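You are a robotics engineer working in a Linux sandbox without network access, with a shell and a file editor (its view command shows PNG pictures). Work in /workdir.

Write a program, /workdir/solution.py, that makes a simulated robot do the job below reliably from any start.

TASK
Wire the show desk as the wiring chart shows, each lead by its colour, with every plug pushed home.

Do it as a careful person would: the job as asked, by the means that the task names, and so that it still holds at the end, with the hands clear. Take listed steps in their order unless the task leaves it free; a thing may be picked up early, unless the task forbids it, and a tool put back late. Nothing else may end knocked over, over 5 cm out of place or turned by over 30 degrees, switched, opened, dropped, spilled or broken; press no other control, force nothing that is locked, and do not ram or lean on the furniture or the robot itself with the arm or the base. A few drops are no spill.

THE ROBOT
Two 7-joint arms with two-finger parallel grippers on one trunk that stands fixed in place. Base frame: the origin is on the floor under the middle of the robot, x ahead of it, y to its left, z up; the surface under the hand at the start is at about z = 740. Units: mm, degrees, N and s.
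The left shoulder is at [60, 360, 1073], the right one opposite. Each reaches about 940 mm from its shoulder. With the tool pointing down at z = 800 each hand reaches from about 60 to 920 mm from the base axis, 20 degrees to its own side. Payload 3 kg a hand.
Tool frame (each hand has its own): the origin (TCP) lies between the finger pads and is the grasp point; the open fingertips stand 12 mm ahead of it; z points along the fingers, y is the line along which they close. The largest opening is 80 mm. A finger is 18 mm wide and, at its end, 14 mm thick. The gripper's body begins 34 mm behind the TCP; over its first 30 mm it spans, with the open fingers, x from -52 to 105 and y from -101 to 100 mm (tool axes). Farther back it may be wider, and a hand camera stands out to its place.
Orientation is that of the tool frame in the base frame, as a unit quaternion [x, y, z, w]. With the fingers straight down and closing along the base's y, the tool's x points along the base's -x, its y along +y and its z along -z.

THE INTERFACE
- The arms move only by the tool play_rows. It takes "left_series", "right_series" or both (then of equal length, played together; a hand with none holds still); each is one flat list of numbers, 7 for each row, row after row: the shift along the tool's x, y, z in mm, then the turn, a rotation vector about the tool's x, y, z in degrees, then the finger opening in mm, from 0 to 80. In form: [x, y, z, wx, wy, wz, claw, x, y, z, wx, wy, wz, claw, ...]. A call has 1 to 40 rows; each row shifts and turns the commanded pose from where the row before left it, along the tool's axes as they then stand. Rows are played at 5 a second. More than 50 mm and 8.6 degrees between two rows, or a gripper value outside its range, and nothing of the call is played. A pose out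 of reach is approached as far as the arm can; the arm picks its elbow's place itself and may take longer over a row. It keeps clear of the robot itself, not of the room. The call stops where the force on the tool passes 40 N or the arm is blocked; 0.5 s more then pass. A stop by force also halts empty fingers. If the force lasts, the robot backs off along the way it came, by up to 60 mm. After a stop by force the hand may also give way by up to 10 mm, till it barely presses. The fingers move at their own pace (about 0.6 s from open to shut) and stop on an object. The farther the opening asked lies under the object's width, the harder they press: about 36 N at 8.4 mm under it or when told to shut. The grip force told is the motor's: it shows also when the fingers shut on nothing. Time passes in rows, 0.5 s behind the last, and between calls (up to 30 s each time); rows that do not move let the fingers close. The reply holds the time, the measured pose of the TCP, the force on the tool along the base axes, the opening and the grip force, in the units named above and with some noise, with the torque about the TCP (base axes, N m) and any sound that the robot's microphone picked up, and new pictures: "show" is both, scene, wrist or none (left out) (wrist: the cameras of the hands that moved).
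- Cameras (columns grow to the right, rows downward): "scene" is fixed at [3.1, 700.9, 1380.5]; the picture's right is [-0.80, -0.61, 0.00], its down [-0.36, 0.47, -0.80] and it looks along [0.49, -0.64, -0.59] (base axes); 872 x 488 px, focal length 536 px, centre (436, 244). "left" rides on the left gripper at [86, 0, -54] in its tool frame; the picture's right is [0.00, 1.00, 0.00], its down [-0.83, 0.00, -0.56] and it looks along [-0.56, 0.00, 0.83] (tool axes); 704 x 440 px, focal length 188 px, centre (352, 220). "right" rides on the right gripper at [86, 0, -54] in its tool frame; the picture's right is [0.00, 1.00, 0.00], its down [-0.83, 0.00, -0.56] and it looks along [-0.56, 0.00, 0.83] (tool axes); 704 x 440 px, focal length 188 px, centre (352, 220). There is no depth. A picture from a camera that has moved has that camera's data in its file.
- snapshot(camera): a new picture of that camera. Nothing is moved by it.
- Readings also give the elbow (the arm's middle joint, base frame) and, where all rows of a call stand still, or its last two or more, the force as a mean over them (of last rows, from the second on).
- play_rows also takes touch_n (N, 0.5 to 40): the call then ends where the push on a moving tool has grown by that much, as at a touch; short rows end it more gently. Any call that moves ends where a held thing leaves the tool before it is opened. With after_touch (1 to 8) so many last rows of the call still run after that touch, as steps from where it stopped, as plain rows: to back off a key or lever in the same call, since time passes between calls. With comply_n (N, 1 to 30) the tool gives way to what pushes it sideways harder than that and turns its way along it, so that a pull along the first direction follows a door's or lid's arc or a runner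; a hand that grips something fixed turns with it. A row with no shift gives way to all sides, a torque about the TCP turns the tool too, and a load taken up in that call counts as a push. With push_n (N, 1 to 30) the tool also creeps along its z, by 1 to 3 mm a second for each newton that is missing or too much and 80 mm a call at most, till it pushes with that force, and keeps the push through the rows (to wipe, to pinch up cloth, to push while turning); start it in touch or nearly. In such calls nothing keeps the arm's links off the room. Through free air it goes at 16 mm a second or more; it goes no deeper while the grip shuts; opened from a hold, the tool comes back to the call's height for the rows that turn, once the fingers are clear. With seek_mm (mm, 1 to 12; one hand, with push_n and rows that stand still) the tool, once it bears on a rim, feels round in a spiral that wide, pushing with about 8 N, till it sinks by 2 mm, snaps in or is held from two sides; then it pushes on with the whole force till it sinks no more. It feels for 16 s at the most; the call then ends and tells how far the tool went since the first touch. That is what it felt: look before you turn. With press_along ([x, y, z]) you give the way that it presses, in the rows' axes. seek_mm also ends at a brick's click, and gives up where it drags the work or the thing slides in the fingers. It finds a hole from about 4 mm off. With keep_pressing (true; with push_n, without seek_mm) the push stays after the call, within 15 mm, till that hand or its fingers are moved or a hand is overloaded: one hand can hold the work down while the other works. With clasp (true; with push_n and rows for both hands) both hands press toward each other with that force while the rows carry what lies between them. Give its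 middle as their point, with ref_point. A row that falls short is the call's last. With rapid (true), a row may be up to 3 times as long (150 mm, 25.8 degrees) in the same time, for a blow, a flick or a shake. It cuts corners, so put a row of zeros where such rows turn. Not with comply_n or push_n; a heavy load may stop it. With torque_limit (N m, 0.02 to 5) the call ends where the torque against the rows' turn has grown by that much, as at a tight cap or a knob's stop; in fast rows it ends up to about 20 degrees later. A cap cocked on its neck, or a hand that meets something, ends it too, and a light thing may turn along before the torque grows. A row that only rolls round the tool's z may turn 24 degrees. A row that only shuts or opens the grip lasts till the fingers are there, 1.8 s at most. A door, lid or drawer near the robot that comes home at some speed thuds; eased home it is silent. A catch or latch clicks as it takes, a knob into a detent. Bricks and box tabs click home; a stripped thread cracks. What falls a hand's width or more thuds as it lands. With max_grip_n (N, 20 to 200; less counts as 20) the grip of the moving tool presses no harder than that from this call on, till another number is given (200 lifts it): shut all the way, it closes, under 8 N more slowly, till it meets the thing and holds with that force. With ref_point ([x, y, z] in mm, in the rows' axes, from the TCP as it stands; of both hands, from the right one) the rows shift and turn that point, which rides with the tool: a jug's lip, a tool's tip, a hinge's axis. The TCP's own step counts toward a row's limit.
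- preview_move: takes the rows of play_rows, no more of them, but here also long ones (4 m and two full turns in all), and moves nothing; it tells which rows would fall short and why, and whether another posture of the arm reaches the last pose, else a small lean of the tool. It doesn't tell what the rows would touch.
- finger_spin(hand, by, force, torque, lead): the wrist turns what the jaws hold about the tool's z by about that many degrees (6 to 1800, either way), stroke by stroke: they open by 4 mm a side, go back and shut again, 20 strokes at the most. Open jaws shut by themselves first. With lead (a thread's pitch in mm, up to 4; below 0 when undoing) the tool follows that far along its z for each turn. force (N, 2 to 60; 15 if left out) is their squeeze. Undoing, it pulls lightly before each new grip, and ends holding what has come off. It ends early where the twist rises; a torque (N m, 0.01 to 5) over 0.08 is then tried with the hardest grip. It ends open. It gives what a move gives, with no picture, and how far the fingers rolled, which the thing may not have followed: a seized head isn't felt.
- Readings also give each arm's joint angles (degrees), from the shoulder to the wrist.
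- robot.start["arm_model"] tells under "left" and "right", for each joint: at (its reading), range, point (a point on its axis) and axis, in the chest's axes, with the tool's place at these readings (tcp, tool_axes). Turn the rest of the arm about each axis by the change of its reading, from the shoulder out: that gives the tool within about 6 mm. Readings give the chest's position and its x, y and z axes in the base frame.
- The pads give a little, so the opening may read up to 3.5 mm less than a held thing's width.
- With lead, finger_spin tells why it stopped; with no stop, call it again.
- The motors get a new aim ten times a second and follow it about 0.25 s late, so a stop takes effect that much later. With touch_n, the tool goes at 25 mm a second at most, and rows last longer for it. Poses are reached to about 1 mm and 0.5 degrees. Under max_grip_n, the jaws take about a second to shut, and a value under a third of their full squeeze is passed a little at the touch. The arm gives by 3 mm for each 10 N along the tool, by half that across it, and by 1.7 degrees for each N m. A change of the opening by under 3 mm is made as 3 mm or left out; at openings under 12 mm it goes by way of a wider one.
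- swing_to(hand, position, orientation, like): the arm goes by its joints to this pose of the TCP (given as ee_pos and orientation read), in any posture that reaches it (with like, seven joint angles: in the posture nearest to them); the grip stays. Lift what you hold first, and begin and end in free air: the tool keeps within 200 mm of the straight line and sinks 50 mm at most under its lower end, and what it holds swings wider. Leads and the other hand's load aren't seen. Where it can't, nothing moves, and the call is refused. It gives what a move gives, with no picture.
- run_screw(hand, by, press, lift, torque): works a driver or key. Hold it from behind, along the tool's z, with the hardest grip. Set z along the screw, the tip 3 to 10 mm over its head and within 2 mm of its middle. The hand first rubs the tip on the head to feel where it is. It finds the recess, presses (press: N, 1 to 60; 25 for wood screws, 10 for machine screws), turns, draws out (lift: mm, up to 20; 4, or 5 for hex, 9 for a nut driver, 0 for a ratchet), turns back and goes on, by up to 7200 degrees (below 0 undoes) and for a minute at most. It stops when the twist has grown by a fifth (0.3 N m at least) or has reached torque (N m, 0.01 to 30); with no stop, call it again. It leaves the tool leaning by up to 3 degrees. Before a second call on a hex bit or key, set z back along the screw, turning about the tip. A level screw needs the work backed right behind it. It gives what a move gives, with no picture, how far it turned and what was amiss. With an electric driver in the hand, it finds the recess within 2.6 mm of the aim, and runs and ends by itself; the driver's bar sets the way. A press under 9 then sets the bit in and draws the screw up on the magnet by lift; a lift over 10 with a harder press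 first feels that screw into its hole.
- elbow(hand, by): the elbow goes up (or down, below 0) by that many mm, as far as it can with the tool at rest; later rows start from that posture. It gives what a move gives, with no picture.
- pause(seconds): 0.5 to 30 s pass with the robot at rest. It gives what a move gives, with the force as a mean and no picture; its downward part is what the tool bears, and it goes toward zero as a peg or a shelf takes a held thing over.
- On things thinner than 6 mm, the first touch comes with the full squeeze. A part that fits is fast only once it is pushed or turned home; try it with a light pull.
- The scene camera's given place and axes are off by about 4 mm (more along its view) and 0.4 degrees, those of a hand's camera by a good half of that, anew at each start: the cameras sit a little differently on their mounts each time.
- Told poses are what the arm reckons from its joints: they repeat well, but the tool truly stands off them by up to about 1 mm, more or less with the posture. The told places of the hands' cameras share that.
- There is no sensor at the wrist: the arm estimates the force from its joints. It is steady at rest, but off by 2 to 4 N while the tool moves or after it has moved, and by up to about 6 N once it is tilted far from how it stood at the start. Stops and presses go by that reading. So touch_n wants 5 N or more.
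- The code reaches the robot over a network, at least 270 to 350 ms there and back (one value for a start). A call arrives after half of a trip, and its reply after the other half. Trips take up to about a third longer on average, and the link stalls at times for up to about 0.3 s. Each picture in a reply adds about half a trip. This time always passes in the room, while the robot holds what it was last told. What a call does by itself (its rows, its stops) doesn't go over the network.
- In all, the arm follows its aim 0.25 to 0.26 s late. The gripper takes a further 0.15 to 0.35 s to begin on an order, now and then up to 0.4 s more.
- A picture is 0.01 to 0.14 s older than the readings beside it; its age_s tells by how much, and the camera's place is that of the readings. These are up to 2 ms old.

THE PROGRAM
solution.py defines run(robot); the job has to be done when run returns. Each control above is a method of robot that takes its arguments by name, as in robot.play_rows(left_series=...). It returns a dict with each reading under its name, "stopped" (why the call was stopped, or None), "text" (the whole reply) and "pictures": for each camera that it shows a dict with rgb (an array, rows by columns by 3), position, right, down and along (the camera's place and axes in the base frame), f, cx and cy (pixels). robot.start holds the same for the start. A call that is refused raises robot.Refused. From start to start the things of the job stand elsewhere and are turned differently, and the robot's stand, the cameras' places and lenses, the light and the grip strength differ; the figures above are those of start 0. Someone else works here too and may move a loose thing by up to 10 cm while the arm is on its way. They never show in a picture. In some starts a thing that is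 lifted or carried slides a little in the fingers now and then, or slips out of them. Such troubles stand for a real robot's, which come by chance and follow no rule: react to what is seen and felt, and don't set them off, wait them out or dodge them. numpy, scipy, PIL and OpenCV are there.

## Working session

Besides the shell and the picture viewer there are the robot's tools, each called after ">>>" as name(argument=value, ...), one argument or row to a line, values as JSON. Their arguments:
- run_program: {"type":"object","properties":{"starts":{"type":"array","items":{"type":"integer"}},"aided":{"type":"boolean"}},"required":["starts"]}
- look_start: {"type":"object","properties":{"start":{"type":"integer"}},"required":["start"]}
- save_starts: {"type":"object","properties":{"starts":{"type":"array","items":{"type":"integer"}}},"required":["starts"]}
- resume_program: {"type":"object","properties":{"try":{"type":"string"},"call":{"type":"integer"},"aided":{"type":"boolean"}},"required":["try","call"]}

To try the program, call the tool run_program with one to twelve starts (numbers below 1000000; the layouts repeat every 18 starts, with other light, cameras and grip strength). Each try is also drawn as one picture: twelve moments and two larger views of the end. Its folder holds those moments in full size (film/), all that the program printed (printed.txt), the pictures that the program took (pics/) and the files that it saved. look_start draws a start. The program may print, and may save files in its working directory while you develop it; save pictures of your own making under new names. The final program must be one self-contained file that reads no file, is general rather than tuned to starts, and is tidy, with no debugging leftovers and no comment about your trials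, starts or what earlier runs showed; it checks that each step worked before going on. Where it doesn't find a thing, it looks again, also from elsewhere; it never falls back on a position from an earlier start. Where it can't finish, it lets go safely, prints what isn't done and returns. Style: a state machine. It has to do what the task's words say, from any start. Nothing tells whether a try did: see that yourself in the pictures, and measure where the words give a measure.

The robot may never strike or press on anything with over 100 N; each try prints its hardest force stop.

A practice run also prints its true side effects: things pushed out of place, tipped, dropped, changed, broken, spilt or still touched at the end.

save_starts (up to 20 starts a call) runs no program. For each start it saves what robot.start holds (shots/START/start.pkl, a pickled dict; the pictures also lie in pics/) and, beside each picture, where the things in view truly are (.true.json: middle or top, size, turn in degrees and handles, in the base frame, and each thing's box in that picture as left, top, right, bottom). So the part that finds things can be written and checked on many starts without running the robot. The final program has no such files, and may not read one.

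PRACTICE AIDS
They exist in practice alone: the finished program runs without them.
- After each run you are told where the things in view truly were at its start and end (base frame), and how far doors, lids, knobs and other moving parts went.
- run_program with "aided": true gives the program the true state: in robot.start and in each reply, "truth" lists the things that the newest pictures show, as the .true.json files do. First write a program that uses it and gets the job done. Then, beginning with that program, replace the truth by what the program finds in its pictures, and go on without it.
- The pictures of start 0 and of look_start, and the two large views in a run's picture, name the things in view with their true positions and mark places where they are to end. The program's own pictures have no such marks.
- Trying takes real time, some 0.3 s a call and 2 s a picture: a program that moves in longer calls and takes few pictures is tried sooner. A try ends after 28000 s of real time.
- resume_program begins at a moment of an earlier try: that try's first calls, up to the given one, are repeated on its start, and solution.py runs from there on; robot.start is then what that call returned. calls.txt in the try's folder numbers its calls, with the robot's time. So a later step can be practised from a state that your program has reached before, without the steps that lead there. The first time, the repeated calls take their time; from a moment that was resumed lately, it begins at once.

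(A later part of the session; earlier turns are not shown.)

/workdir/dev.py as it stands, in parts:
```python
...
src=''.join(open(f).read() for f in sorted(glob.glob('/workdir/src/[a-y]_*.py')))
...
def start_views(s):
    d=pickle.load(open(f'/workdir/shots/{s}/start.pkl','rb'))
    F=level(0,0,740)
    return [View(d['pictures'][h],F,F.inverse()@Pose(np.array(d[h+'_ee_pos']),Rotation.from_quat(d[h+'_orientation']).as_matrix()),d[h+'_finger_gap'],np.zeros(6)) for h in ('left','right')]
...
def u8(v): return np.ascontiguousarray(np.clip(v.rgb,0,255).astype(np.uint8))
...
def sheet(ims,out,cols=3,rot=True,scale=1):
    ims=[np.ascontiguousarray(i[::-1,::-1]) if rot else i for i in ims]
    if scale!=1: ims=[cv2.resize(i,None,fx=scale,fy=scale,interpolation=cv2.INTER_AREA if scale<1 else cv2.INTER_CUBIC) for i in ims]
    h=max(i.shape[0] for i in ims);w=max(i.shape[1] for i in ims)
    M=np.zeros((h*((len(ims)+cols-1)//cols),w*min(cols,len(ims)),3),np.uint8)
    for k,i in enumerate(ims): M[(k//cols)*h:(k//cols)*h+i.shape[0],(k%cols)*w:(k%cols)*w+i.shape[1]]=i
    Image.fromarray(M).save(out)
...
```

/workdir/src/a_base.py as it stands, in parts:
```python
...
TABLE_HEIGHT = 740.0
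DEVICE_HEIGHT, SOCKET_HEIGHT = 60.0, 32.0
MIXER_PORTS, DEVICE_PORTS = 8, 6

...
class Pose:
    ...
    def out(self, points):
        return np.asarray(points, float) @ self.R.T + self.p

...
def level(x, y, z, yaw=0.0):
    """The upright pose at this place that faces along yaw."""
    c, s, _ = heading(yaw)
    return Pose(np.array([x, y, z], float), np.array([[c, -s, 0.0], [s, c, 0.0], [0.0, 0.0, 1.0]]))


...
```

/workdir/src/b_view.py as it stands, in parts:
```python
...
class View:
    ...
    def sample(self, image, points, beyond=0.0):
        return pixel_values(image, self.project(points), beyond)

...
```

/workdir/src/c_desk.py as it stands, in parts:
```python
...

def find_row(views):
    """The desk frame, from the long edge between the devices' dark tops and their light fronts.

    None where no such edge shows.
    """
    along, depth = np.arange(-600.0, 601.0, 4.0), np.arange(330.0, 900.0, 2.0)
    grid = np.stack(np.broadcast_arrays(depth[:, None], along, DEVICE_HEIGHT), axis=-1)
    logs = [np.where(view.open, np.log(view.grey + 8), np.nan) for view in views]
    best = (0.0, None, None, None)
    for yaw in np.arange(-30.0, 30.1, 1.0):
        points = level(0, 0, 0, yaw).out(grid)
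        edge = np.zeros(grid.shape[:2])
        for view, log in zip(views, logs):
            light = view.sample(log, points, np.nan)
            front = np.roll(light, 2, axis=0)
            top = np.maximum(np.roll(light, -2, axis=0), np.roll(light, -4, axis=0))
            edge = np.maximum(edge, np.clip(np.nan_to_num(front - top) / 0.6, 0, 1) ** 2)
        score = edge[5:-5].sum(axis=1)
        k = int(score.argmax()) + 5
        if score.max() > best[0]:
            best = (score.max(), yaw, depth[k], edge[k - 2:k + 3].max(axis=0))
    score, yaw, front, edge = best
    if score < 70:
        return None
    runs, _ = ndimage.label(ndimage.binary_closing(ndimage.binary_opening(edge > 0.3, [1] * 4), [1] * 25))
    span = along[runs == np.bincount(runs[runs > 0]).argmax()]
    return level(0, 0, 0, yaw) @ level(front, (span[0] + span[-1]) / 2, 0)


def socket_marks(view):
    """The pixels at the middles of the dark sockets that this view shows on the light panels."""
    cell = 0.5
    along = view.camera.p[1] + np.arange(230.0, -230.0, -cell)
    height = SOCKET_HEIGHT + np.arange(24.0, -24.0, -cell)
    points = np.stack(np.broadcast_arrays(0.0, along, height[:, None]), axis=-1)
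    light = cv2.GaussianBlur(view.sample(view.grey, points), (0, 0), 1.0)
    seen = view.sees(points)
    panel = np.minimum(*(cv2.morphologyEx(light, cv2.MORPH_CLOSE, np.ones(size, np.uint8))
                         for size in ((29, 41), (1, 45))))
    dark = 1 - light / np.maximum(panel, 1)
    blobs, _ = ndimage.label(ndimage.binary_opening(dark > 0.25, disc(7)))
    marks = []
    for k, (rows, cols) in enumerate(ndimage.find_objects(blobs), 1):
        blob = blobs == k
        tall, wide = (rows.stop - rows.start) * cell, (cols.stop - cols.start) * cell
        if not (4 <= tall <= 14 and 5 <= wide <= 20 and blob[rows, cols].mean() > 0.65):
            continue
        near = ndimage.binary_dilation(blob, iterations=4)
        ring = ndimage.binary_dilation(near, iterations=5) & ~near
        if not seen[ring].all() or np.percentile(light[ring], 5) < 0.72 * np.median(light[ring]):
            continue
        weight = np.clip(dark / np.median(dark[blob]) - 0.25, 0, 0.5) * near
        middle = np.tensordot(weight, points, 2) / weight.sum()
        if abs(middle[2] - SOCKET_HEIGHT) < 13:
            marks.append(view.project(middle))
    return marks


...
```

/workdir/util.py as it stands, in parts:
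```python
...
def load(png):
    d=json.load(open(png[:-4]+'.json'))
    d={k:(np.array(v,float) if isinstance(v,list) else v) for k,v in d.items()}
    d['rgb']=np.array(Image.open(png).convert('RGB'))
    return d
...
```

```bash
cd /workdir && ls shots | tr '\n' ' '; cat > t_row.py <<'EOF'
from dev import *
import sys
for s in sorted(int(x) for x in os.listdir('shots')):
    if len(sys.argv)>1 and str(s) not in sys.argv[1:]: continue
    try: V=start_views(s)
    except Exception as e: print(s,'ERR',e); continue
    t=time.time();r=find_row(V)
    print(s,s%18,None if r is None else (r.p,round(r.yaw,1)),round(time.time()-t,1))
EOF
python3 t_row.py; mkdir -p v; python3 -c "
from dev import *
V=start_views(30000)
d=pickle.load(open('shots/30000/start.pkl','rb'))
sheet([u8(v) for v in V]+[d['pictures']['scene']['rgb'][::-1,::-1]],'v/a.png',cols=2)
"; cat shots/30000/pics/000_scene.true.json | head -c 3000
```

```text
0 1 10 11 12 13 14 15 16 17 2 3 30000 4 5 6 7 8 9 0 0 (array([544.,   4.,   0.]), np.float64(0.0)) 0.6
1 1 (array([594., -48.,   0.]), np.float64(0.0)) 0.6
2 2 (array([596., -42.,   0.]), np.float64(0.0)) 0.6
3 3 (array([546.9, -46.5,   0. ]), np.float64(1.0)) 0.6
4 4 (array([696., -96.,   0.]), np.float64(0.0)) 0.6
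5 5 (array([596., -44.,   0.]), np.float64(0.0)) 0.6
6 6 (array([648.,  56.,   0.]), np.float64(0.0)) 0.6
7 7 (array([596.,   2.,   0.]), np.float64(0.0)) 0.6
8 8 (array([598., -92.,   0.]), np.float64(0.0)) 0.6
9 9 (array([644.,  54.,   0.]), np.float64(0.0)) 0.6
10 10 (array([696.,   4.,   0.]), np.float64(0.0)) 0.6
11 11 (array([546.,   0.,   0.]), np.float64(0.0)) 0.6
12 12 (array([694., -94.,   0.]), np.float64(0.0)) 0.6
13 13 (array([ 598., -138.,    0.]), np.float64(0.0)) 0.6
14 14 (array([ 646., -138.,    0.]), np.float64(0.0)) 0.6
15 15 (array([644., -96.,   0.]), np.float64(0.0)) 0.6
16 16 (array([694., -42.,   0.]), np.float64(0.0)) 0.6
17 17 (array([546., -46.,   0.]), np.float64(0.0)) 0.6
30000 12 (array([ 694., -284.,    0.]), np.float64(0.0)) 0.6
{"time_s": 0.0, "things": [{"name": "yellow lead", "centre": [410.0, 52.0, 743.0], "corners": [[330.0, 61.0, 741.0], [333.0, 17.0, 741.0], [516.0, 40.0, 746.0], [506.0, 99.0, 746.0]], "top_z": 746.0, "box": [438, 331, 574, 377]}, {"name": "yellow plug", "centre": [527.0, 103.0, 746.0], "size": [21.0, 12.0, 47.0], "yaw": -80.0, "tilt": 90, "foot_top_z": [740.0, 752.0], "box": [404, 352, 438, 370]}, {"name": "yellow plug", "centre": [537.0, 44.0, 746.0], "size": [21.0, 12.0, 47.0], "yaw": -80.0, "tilt": 90, "foot_top_z": [740.0, 752.0], "box": [410, 323, 442, 339]}, {"name": "green lead", "centre": [433.0, 206.0, 743.0], "corners": [[354.0, 183.0, 742.0], [535.0, 172.0, 747.0], [537.0, 232.0, 747.0], [351.0, 231.0, 742.0]], "top_z": 748.0, "box": [383, 396, 541, 477]}, {"name": "green plug", "centre": [560.0, 231.0, 747.0], "size": [16.0, 14.0, 51.0], "yaw": -92.0, "tilt": 90, "foot_top_z": [740.0, 754.0], "box": [344, 418, 385, 439]}, {"name": "green plug", "centre": [558.0, 171.0, 747.0], "size": [16.0, 14.0, 51.0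], "yaw": -92.0, "tilt": 90, "foot_top_z": [740.0, 754.0], "box": [364, 383, 402, 402]}, {"name": "red lead", "centre": [512.0, -8.0, 743.0], "corners": [[435.0, -28.0, 742.0], [606.0, -43.0, 747.0], [609.0, 18.0, 747.0], [444.0, 17.0, 742.0]], "top_z": 748.0, "box": [388, 294, 507, 336]}, {"name": "red plug", "centre": [641.0, 16.0, 747.0], "size": [15.0, 15.0, 68.0], "yaw": -93.0, "tilt": 90, "foot_top_z": [740.0, 755.0], "box": [348, 299, 389, 313]}, {"name": "red plug", "centre": [638.0, -44.0, 747.0], "size": [15.0, 15.0, 68.0], "yaw": -92.0, "tilt": 90, "foot_top_z": [740.0, 755.0], "box": [364, 276, 388, 287]}, {"name": "orange lead", "centre": [408.0, -290.0, 743.0], "corners": [[329.0, -296.0, 742.0], [344.0, -341.0, 742.0], [515.0, -280.0, 745.0], [493.0, -225.0, 745.0]], "top_z": 746.0, "box": [490, 213, 593, 237]}, {"name": "orange plug", "centre": [513.0, -217.0, 745.0], "size": [17.0, 11.0, 47.0], "yaw": -69.0, "tilt": 90, "foot_top_z": [740.0, 751.0], "box": [468, 231, 495, 241]}, {"name": "orange plug", "centre": [535.0, -273.0, 745.0], "size": [17.0, 11.0, 47.0], "yaw": -70.0, "tilt": 90, "foot_top_z": [740.0, 751.0], "box": [465, 213, 490, 223]}, {"name": "black lead", "centre": [443.0, -123.0, 743.0], "corners": [[359.0, -106.0, 742.0], [366.0, -153.0, 742.0], [548.0, -146.0, 746.0], [544.0, -86.0, 746.0]], "top_z": 747.0, "box": [447, 254, 565, 295]}, {"name": "black plug", "centre": [566.0, -85.0, 746.0], "size": [13.0, 13.0, 48.0], "yaw": -86.0, "tilt": 90, "foot_top_z": [740.0, 753.0], "box": [438, 273, 448, 280]}, {"name": "black plug", "centre": [570.0, -145.0, 746.0], "size": [13.0, 13.0, 48.0], "yaw": -86.0, "tilt": 90, "foot_top_z": [740.0, 753.0]}, {"name": "blue lead", "centre": [401.0, -348.0, 743.0], "corners": [[316.0, -330.0, 737.0], [476.0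, -409.0, 746.0], [518.0, -363.0, 746.0], [336.0, -294.0, 739.0]], "top_z": 747.0, "box": [503, 186, 598, 233]}]}
```

View /workdir/v/a.png

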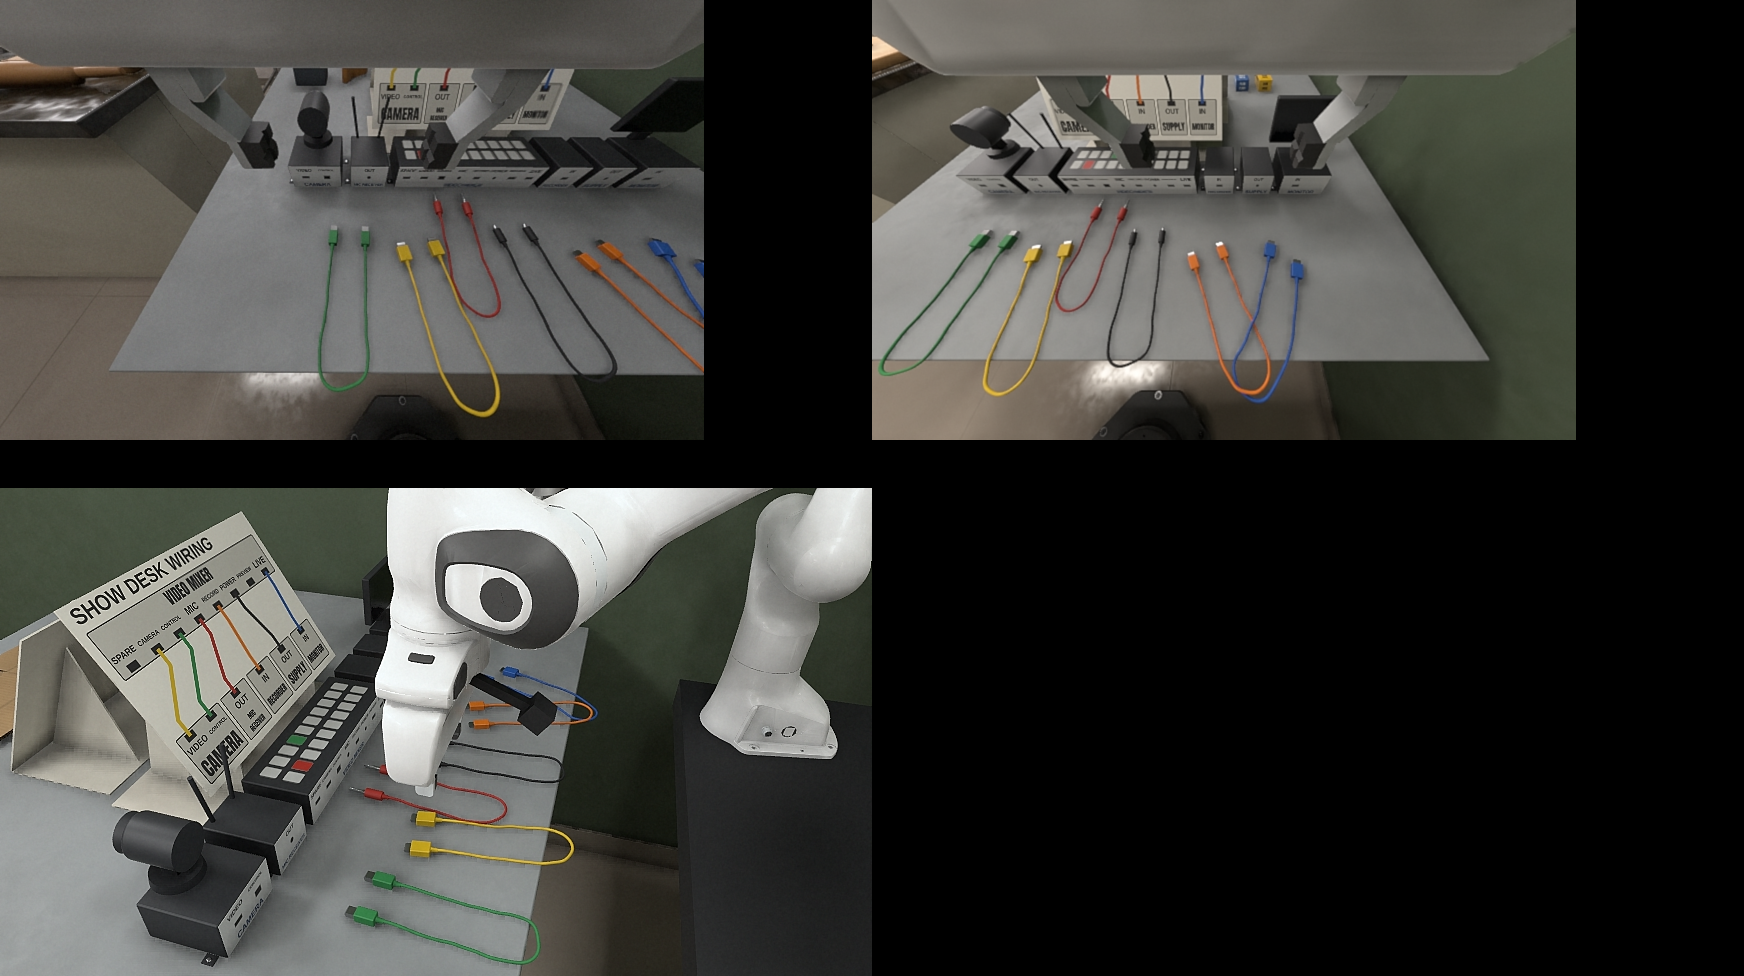

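```bash
cd /workdir && cp solution.py old/solution_040.py && cat > solution.py <<'EOF'
def run(robot):
    print(robot.start['text'])
EOF
cat > t_row2.py <<'EOF'
from dev import *
s=int(sys.argv[1]); V=start_views(s)
along, depth = np.arange(-600.0, 601.0, 4.0), np.arange(330.0, 900.0, 2.0)
grid = np.stack(np.broadcast_arrays(depth[:, None], along, DEVICE_HEIGHT), axis=-1)
logs = [np.where(view.open, np.log(view.grey + 8), np.nan) for view in V]
ims=[]
for view, log in zip(V, logs):
    light = view.sample(log, grid, np.nan)
    front = np.roll(light, 2, axis=0)
    top = np.maximum(np.roll(light, -2, axis=0), np.roll(light, -4, axis=0))
    e=np.clip(np.nan_to_num(front - top) / 0.6, 0, 1) ** 2
    ims+= [np.clip(view.sample(view.rgb,grid)*1.5,0,255).astype(np.uint8), np.dstack([e*255]*3).astype(np.uint8)]
sheet([cv2.resize(i,None,fx=2.6,fy=1.3,interpolation=cv2.INTER_NEAREST) for i in ims],'v/a.png',cols=2)
EOF
python3 t_row2.py 30000
```

```text
(no output)
```

View /workdir/v/a.png

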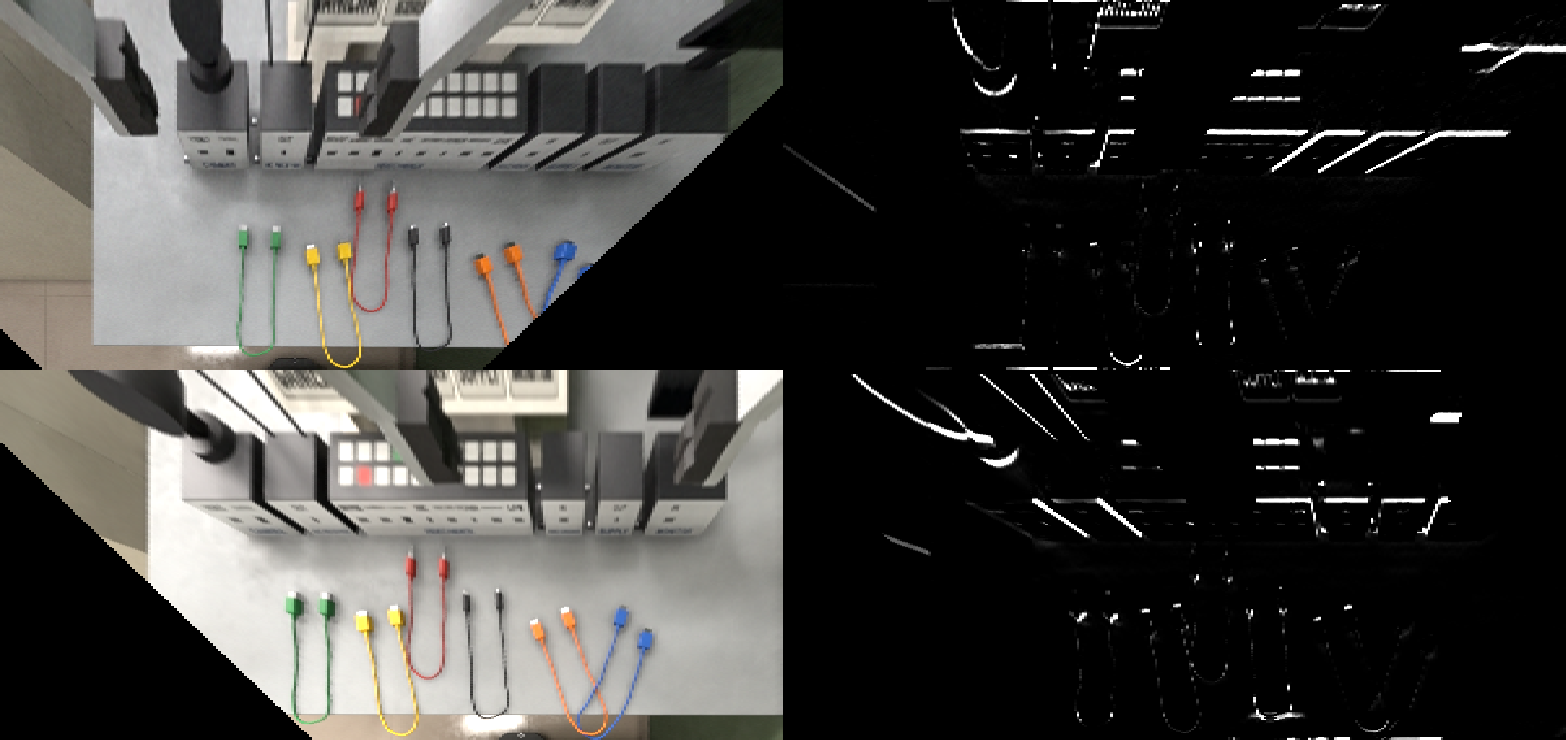

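>>> resume_program(
  try="040_start30000",
  call=1,
)

```text
start 30000: the program ran to its end; ended at 3 s after 0 calls; force stops 1, the hardest at 174 N; side effects: none; picture: runs/042_start30000/film.png
truly, at the start (base frame, mm): yellow lead middle [410.0, 52.0, 743.0]; yellow plug middle [527.0, 103.0, 746.0], turned -80.0 degrees; yellow plug middle [537.0, 44.0, 746.0], turned -80.0 degrees; green lead middle [433.0, 206.0, 743.0]; green plug middle [560.0, 231.0, 747.0], turned -92.0 degrees; green plug middle [558.0, 171.0, 747.0], turned -92.0 degrees; red lead middle [512.0, -8.0, 743.0]; red plug middle [641.0, 16.0, 747.0], turned -93.0 degrees; red plug middle [638.0, -44.0, 747.0], turned -92.0 degrees; orange lead middle [408.0, -290.0, 743.0]; orange plug middle [513.0, -217.0, 745.0], turned -69.0 degrees; orange plug middle [535.0, -273.0, 745.0], turned -70.0 degrees; black lead middle [443.0, -123.0, 743.0]; black plug middle [566.0, -85.0, 746.0], turned -86.0 degrees; black plug middle [570.0, -145.0, 746.0], turned -86.0 degrees; blue lead middle [401.0, -348.0, 743.0]
truly, at the end (base frame, mm): yellow lead middle [410.0, 52.0, 743.0]; yellow plug middle [527.0, 103.0, 746.0], turned -80.0 degrees; yellow plug middle [537.0, 44.0, 746.0], turned -80.0 degrees; green lead middle [433.0, 206.0, 743.0]; green plug middle [560.0, 231.0, 747.0], turned -92.0 degrees; green plug middle [558.0, 171.0, 747.0], turned -92.0 degrees; red lead middle [512.0, -8.0, 743.0]; red plug middle [641.0, 16.0, 747.0], turned -93.0 degrees; red plug middle [638.0, -44.0, 747.0], turned -92.0 degrees; orange lead middle [408.0, -290.0, 743.0]; orange plug middle [513.0, -217.0, 745.0], turned -69.0 degrees; orange plug middle [535.0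, -273.0, 745.0], turned -70.0 degrees; black lead middle [443.0, -123.0, 743.0]; black plug middle [566.0, -85.0, 746.0], turned -86.0 degrees; black plug middle [570.0, -145.0, 746.0], turned -86.0 degrees; blue lead middle [401.0, -348.0, 743.0]
time_s: 2.8
left_ee_pos: [473.3, 197.9, 1003.1]
left_orientation: [-0.001, 1.0, -0.001, 0.0]
left_force: [1.2, 0.3, -0.3]
left_torque: [0.17, -0.02, -0.11]
left_finger_gap: 80.0
left_finger_force: 0.0
left_joint angles: [14.7, -12.6, 6.7, 143.5, 2.0, 49.0, 19.9]
left_elbow: [68.0, 347.9, 1399.1]
right_ee_pos: [579.6, -598.4, 1045.0]
right_orientation: [-0.002, 1.0, 0.008, -0.002]
right_force: [-0.6, 4.4, 2.5]
right_torque: [-0.22, -0.14, -0.11]
right_finger_gap: 80.0
right_finger_force: 0.1
right_joint angles: [-19.4, 5.8, -5.6, 115.1, 1.5, 59.7, -25.9]
right_elbow: [165.1, -405.1, 1379.0]
chest position: [-0.1, -0.0, 1073.0]
chest axes: [[1.0, -0.0002, 0.0001], [0.0002, 1.0, -0.0001], [-0.0001, 0.0001, 1.0]]
stops so far: 1, the hardest at 174 N
stopped (right hand): the force on the tool passed its limit at 174 N (the readings are from after the stop); the commanded pose is now the measured one
```

>>> save_starts(
  starts=[40000,40001,40002,40003,40004,40005,40006,40007,40008,40009,40010,40011,40012,40013,40014,40015,40016,40017,40018,40019],
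)

```text
shots/40000: start.pkl, pics/000_scene.true.json, pics/000_right.true.json, pics/000_left.true.json
shots/40001: start.pkl, pics/000_scene.true.json, pics/000_right.true.json, pics/000_left.true.json
shots/40002: start.pkl, pics/000_scene.true.json, pics/000_right.true.json, pics/000_left.true.json
shots/40003: start.pkl, pics/000_scene.true.json, pics/000_right.true.json, pics/000_left.true.json
shots/40004: start.pkl, pics/000_scene.true.json, pics/000_right.true.json, pics/000_left.true.json
shots/40005: start.pkl, pics/000_scene.true.json, pics/000_right.true.json, pics/000_left.true.json
shots/40006: start.pkl, pics/000_scene.true.json, pics/000_right.true.json, pics/000_left.true.json
shots/40007: start.pkl, pics/000_scene.true.json, pics/000_right.true.json, pics/000_left.true.json
shots/40008: start.pkl, pics/000_scene.true.json, pics/000_right.true.json, pics/000_left.true.json
shots/40009: start.pkl, pics/000_scene.true.json, pics/000_right.true.json, pics/000_left.true.json
shots/40010: start.pkl, pics/000_scene.true.json, pics/000_right.true.json, pics/000_left.true.json
shots/40011: start.pkl, pics/000_scene.true.json, pics/000_right.true.json, pics/000_left.true.json
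shots/40012: start.pkl, pics/000_scene.true.json, pics/000_right.true.json, pics/000_left.true.json
shots/40013: start.pkl, pics/000_scene.true.json, pics/000_right.true.json, pics/000_left.true.json
shots/40014: start.pkl, pics/000_scene.true.json, pics/000_right.true.json, pics/000_left.true.json
shots/40015: start.pkl, pics/000_scene.true.json, pics/000_right.true.json, pics/000_left.true.json
shots/40016: start.pkl, pics/000_scene.true.json, pics/000_right.true.json, pics/000_left.true.json
shots/40017: start.pkl, pics/000_scene.true.json, pics/000_right.true.json, pics/000_left.true.json
shots/40018: start.pkl, pics/000_scene.true.json, pics/000_right.true.json, pics/000_left.true.json
shots/40019: start.pkl, pics/000_scene.true.json, pics/000_right.true.json, pics/000_left.true.json
```

>>> save_starts(
  starts=[40020,40021,40022,40023,40024,40025,40026,40027,40028,40029,40030,40031,40032,40033,40034,40035,40036,40037,40038,40039],
)

```text
shots/40020: start.pkl, pics/000_scene.true.json, pics/000_right.true.json, pics/000_left.true.json
shots/40021: start.pkl, pics/000_scene.true.json, pics/000_right.true.json, pics/000_left.true.json
shots/40022: start.pkl, pics/000_scene.true.json, pics/000_right.true.json, pics/000_left.true.json
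shots/40023: start.pkl, pics/000_scene.true.json, pics/000_right.true.json, pics/000_left.true.json
shots/40024: start.pkl, pics/000_scene.true.json, pics/000_right.true.json, pics/000_left.true.json
shots/40025: start.pkl, pics/000_scene.true.json, pics/000_right.true.json, pics/000_left.true.json
shots/40026: start.pkl, pics/000_scene.true.json, pics/000_right.true.json, pics/000_left.true.json
shots/40027: start.pkl, pics/000_scene.true.json, pics/000_right.true.json, pics/000_left.true.json
shots/40028: start.pkl, pics/000_scene.true.json, pics/000_right.true.json, pics/000_left.true.json
shots/40029: start.pkl, pics/000_scene.true.json, pics/000_right.true.json, pics/000_left.true.json
shots/40030: start.pkl, pics/000_scene.true.json, pics/000_right.true.json, pics/000_left.true.json
shots/40031: start.pkl, pics/000_scene.true.json, pics/000_right.true.json, pics/000_left.true.json
shots/40032: start.pkl, pics/000_scene.true.json, pics/000_right.true.json, pics/000_left.true.json
shots/40033: start.pkl, pics/000_scene.true.json, pics/000_right.true.json, pics/000_left.true.json
shots/40034: start.pkl, pics/000_scene.true.json, pics/000_right.true.json, pics/000_left.true.json
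shots/40035: start.pkl, pics/000_scene.true.json, pics/000_right.true.json, pics/000_left.true.json
shots/40036: start.pkl, pics/000_scene.true.json, pics/000_right.true.json, pics/000_left.true.json
shots/40037: start.pkl, pics/000_scene.true.json, pics/000_right.true.json, pics/000_left.true.json
shots/40038: start.pkl, pics/000_scene.true.json, pics/000_right.true.json, pics/000_left.true.json
shots/40039: start.pkl, pics/000_scene.true.json, pics/000_right.true.json, pics/000_left.true.json
```

>>> save_starts(
  starts=[40040,40041,40042,40043,40044,40045,40046,40047,40048,40049,40050,40051,40052,40053,40054,40055,40056,40057,40058,40059],
)

```text
shots/40040: start.pkl, pics/000_scene.true.json, pics/000_right.true.json, pics/000_left.true.json
shots/40041: start.pkl, pics/000_scene.true.json, pics/000_right.true.json, pics/000_left.true.json
shots/40042: start.pkl, pics/000_scene.true.json, pics/000_right.true.json, pics/000_left.true.json
shots/40043: start.pkl, pics/000_scene.true.json, pics/000_right.true.json, pics/000_left.true.json
shots/40044: start.pkl, pics/000_scene.true.json, pics/000_right.true.json, pics/000_left.true.json
shots/40045: start.pkl, pics/000_scene.true.json, pics/000_right.true.json, pics/000_left.true.json
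shots/40046: start.pkl, pics/000_scene.true.json, pics/000_right.true.json, pics/000_left.true.json
shots/40047: start.pkl, pics/000_scene.true.json, pics/000_right.true.json, pics/000_left.true.json
shots/40048: start.pkl, pics/000_scene.true.json, pics/000_right.true.json, pics/000_left.true.json
shots/40049: start.pkl, pics/000_scene.true.json, pics/000_right.true.json, pics/000_left.true.json
shots/40050: start.pkl, pics/000_scene.true.json, pics/000_right.true.json, pics/000_left.true.json
shots/40051: start.pkl, pics/000_scene.true.json, pics/000_right.true.json, pics/000_left.true.json
shots/40052: start.pkl, pics/000_scene.true.json, pics/000_right.true.json, pics/000_left.true.json
shots/40053: start.pkl, pics/000_scene.true.json, pics/000_right.true.json, pics/000_left.true.json
shots/40054: start.pkl, pics/000_scene.true.json, pics/000_right.true.json, pics/000_left.true.json
shots/40055: start.pkl, pics/000_scene.true.json, pics/000_right.true.json, pics/000_left.true.json
shots/40056: start.pkl, pics/000_scene.true.json, pics/000_right.true.json, pics/000_left.true.json
shots/40057: start.pkl, pics/000_scene.true.json, pics/000_right.true.json, pics/000_left.true.json
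shots/40058: start.pkl, pics/000_scene.true.json, pics/000_right.true.json, pics/000_left.true.json
shots/40059: start.pkl, pics/000_scene.true.json, pics/000_right.true.json, pics/000_left.true.json
```

>>> save_starts(
  starts=[40060,40061,40062,40063,40064,40065,40066,40067,40068,40069,40070,40071,40072,40073,40074,40075,40076,40077,40078,40079],
)

```text
shots/40060: start.pkl, pics/000_scene.true.json, pics/000_right.true.json, pics/000_left.true.json
shots/40061: start.pkl, pics/000_scene.true.json, pics/000_right.true.json, pics/000_left.true.json
shots/40062: start.pkl, pics/000_scene.true.json, pics/000_right.true.json, pics/000_left.true.json
shots/40063: start.pkl, pics/000_scene.true.json, pics/000_right.true.json, pics/000_left.true.json
shots/40064: start.pkl, pics/000_scene.true.json, pics/000_right.true.json, pics/000_left.true.json
shots/40065: start.pkl, pics/000_scene.true.json, pics/000_right.true.json, pics/000_left.true.json
shots/40066: start.pkl, pics/000_scene.true.json, pics/000_right.true.json, pics/000_left.true.json
shots/40067: start.pkl, pics/000_scene.true.json, pics/000_right.true.json, pics/000_left.true.json
shots/40068: start.pkl, pics/000_scene.true.json, pics/000_right.true.json, pics/000_left.true.json
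shots/40069: start.pkl, pics/000_scene.true.json, pics/000_right.true.json, pics/000_left.true.json
shots/40070: start.pkl, pics/000_scene.true.json, pics/000_right.true.json, pics/000_left.true.json
shots/40071: start.pkl, pics/000_scene.true.json, pics/000_right.true.json, pics/000_left.true.json
shots/40072: start.pkl, pics/000_scene.true.json, pics/000_right.true.json, pics/000_left.true.json
shots/40073: start.pkl, pics/000_scene.true.json, pics/000_right.true.json, pics/000_left.true.json
shots/40074: start.pkl, pics/000_scene.true.json, pics/000_right.true.json, pics/000_left.true.json
shots/40075: start.pkl, pics/000_scene.true.json, pics/000_right.true.json, pics/000_left.true.json
shots/40076: start.pkl, pics/000_scene.true.json, pics/000_right.true.json, pics/000_left.true.json
shots/40077: start.pkl, pics/000_scene.true.json, pics/000_right.true.json, pics/000_left.true.json
shots/40078: start.pkl, pics/000_scene.true.json, pics/000_right.true.json, pics/000_left.true.json
shots/40079: start.pkl, pics/000_scene.true.json, pics/000_right.true.json, pics/000_left.true.json
```

>>> save_starts(
  starts=[40080,40081,40082,40083,40084,40085,40086,40087,40088,40089,40090,40091,40092,40093,40094,40095,40096,40097,40098,40099],
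)

```text
shots/40080: start.pkl, pics/000_scene.true.json, pics/000_right.true.json, pics/000_left.true.json
shots/40081: start.pkl, pics/000_scene.true.json, pics/000_right.true.json, pics/000_left.true.json
shots/40082: start.pkl, pics/000_scene.true.json, pics/000_right.true.json, pics/000_left.true.json
shots/40083: start.pkl, pics/000_scene.true.json, pics/000_right.true.json, pics/000_left.true.json
shots/40084: start.pkl, pics/000_scene.true.json, pics/000_right.true.json, pics/000_left.true.json
shots/40085: start.pkl, pics/000_scene.true.json, pics/000_right.true.json, pics/000_left.true.json
shots/40086: start.pkl, pics/000_scene.true.json, pics/000_right.true.json, pics/000_left.true.json
shots/40087: start.pkl, pics/000_scene.true.json, pics/000_right.true.json, pics/000_left.true.json
shots/40088: start.pkl, pics/000_scene.true.json, pics/000_right.true.json, pics/000_left.true.json
shots/40089: start.pkl, pics/000_scene.true.json, pics/000_right.true.json, pics/000_left.true.json
shots/40090: start.pkl, pics/000_scene.true.json, pics/000_right.true.json, pics/000_left.true.json
shots/40091: start.pkl, pics/000_scene.true.json, pics/000_right.true.json, pics/000_left.true.json
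shots/40092: start.pkl, pics/000_scene.true.json, pics/000_right.true.json, pics/000_left.true.json
shots/40093: start.pkl, pics/000_scene.true.json, pics/000_right.true.json, pics/000_left.true.json
shots/40094: start.pkl, pics/000_scene.true.json, pics/000_right.true.json, pics/000_left.true.json
shots/40095: start.pkl, pics/000_scene.true.json, pics/000_right.true.json, pics/000_left.true.json
shots/40096: start.pkl, pics/000_scene.true.json, pics/000_right.true.json, pics/000_left.true.json
shots/40097: start.pkl, pics/000_scene.true.json, pics/000_right.true.json, pics/000_left.true.json
shots/40098: start.pkl, pics/000_scene.true.json, pics/000_right.true.json, pics/000_left.true.json
shots/40099: start.pkl, pics/000_scene.true.json, pics/000_right.true.json, pics/000_left.true.json
```

```bash
cd /workdir && cp old/solution_040.py solution.py; df -h /workdir | tail -1
```

```text
/dev/vda        252G  2.9G   79G   4% /
```

```bash
cd /workdir && cat > t_row.py <<'EOF'
from dev import *
import sys
TRUE={0:(545,0),1:(595,-47),2:(595,-47),3:(545,-47),4:(695,-94),5:(595,-47),6:(645,52),7:(595,0),8:(595,-94),9:(645,52),10:(695,0),11:(545,0),12:(695,-94),13:(595,-141),14:(645,-141),15:(645,-94),16:(695,-47),17:(545,-47)}
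E=[];n=0
for s in sorted(int(x) for x in os.listdir('shots')):
    if len(sys.argv)>1 and str(s) not in sys.argv[1:]: continue
    V=start_views(s)
    r=find_row(V); n+=1
    if r is None: print(s,s%18,None); continue
    e=np.array([*(r.p[:2]-TRUE[s%18]),r.yaw]);E.append(e)
    if abs(e[0])>6 or abs(e[1])>15 or abs(e[2])>1: print(s,s%18,e,[v.tool.p for v in V])
E=np.array(E);print(n,len(E),np.percentile(E,[0,5,50,95,100],axis=0))
EOF
python3 t_row.py
```

```text
30000 12 [  -1. -190.    0.] [array([473.4, 197.7, 263.2]), array([ 465.9, -275. ,  295.3])]
40024 10 [7. 4. 0.] [array([509.2, 340.8, 282.7]), array([ 523. , -107. ,  328.6])]
40025 11 [  5. -26.   0.] [array([612.9, 329.2, 359.6]), array([ 592.1, -169.3,  328. ])]
40072 4 [ 1. 24.  0.] [array([563.9, 211.3, 284.1]), array([ 453.5, -257.3,  278.5])]
40098 12 [ 1. 40.  0.] [array([653.2, 230.9, 319.6]), array([ 466.4, -302.4,  275.1])]
119 119 [[  -3.  -190.     0. ]
 [  -1.    -6.     0. ]
 [   1.     3.     0. ]
 [   5.     9.1    0. ]
 [   7.    40.     1. ]]
```

```bash
cd /workdir && python3 - <<'EOF'
import re
p='src/c_desk.py';s=open(p).read()
old=s[s.index("    None where no such edge shows."):s.index("def socket_marks")]
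new='''    None unless that edge shows from one end of the row to the other.
    """
    cell = 4.0
    along, depth = np.arange(-700.0, 701.0, cell), np.arange(330.0, 900.0, 2.0)
    grid = np.stack(np.broadcast_arrays(depth[:, None], along, DEVICE_HEIGHT), axis=-1)
    logs = [np.where(view.open, np.log(view.grey + 8), np.nan) for view in views]
    best = (0.0, None, None, None)
    for yaw in np.arange(-30.0, 30.1, 1.0):
        points = level(0, 0, 0, yaw).out(grid)
        edge = np.zeros(grid.shape[:2])
        for view, log in zip(views, logs):
            light = view.sample(log, points, np.nan)
            front = np.roll(light, 2, axis=0)
            top = np.maximum(np.roll(light, -2, axis=0), np.roll(light, -4, axis=0))
            edge = np.maximum(edge, np.clip(np.nan_to_num(front - top) / 0.6, 0, 1) ** 2)
        score = edge[5:-5].sum(axis=1)
        k = int(score.argmax()) + 5
        if score.max() > best[0]:
            best = (score.max(), yaw, depth[k], edge[k - 3:k + 4].max(axis=0))
    score, yaw, front, edge = best
    if score * cell < ROW_LENGTH / 3:
        return None
    marks = along[ndimage.binary_opening(edge > 0.3, [1] * 4)]
    span = max((marks[np.abs(marks - middle) < ROW_LENGTH / 2 + 10] for middle in along), key=len)
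    if len(span) * cell < ROW_LENGTH / 2 or np.ptp(span) < ROW_LENGTH - 30:
        return None
    return level(0, 0, 0, yaw) @ level(front, (span[0] + span[-1]) / 2, 0)


'''
s=s.replace(old,new);open(p,'w').write(s)
p='src/a_base.py';s=open(p).read()
s=s.replace("DEVICE_HEIGHT, SOCKET_HEIGHT = 60.0, 32.0\n","ROW_LENGTH, DEVICE_HEIGHT, SOCKET_HEIGHT = 840.0, 60.0, 32.0\n");open(p,'w').write(s)
EOF
cat > t_row3.py <<'EOF'
import dev
from dev import *
import inspect
fs=src[src.index('def find_row'):src.index('def socket_marks')].replace("    if score * cell < ROW","    STASH.append((score,yaw,front,edge,along))\n    if score * cell < ROW")
dev.STASH=[];exec(fs,dev.__dict__)
TRUE={0:(545,0),1:(595,-47),2:(595,-47),3:(545,-47),4:(695,-94),5:(595,-47),6:(645,52),7:(595,0),8:(595,-94),9:(645,52),10:(695,0),11:(545,0),12:(695,-94),13:(595,-141),14:(645,-141),15:(645,-94),16:(695,-47),17:(545,-47)}
rows=[];E=[];S=[]
for s in sorted(int(x) for x in os.listdir('shots')):
    V=start_views(s); r=dev.find_row(V)
    score,yaw,front,edge,along=dev.STASH[-1];S.append(score)
    rows.append(np.interp(np.arange(560,-560,-1.)+TRUE[s%18][1],along,edge))
    if r is None: print(s,s%18,None,score,yaw,front); continue
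    e=np.array([*(r.p[:2]-TRUE[s%18]),r.yaw]);E.append(e)
    if abs(e[0])>6 or abs(e[1])>15 or abs(e[2])>1: print(s,s%18,e)
E=np.array(E);print(len(S),len(E),np.percentile(E,[0,5,50,95,100],axis=0),np.percentile(S,[0,5,50,100]))
Image.fromarray(np.repeat((np.array(rows)*255).astype(np.uint8),6,0)).save('v/a.png')
EOF
python3 t_row3.py
```

```text
40010 14 [  3. -17.   0.]
40024 10 [7. 8. 0.]
40059 9 None 176.6643880698357 0.0 648.0
40072 4 None 161.6644063728118 0.0 696.0
40098 12 None 180.4688867253239 0.0 696.0
119 116 [[ -3. -17.   0.]
 [ -1.  -6.   0.]
 [  1.   2.   0.]
 [  5.   8.   0.]
 [  7.  10.   1.]] [160.6 170.6 196.9 217.9]
```

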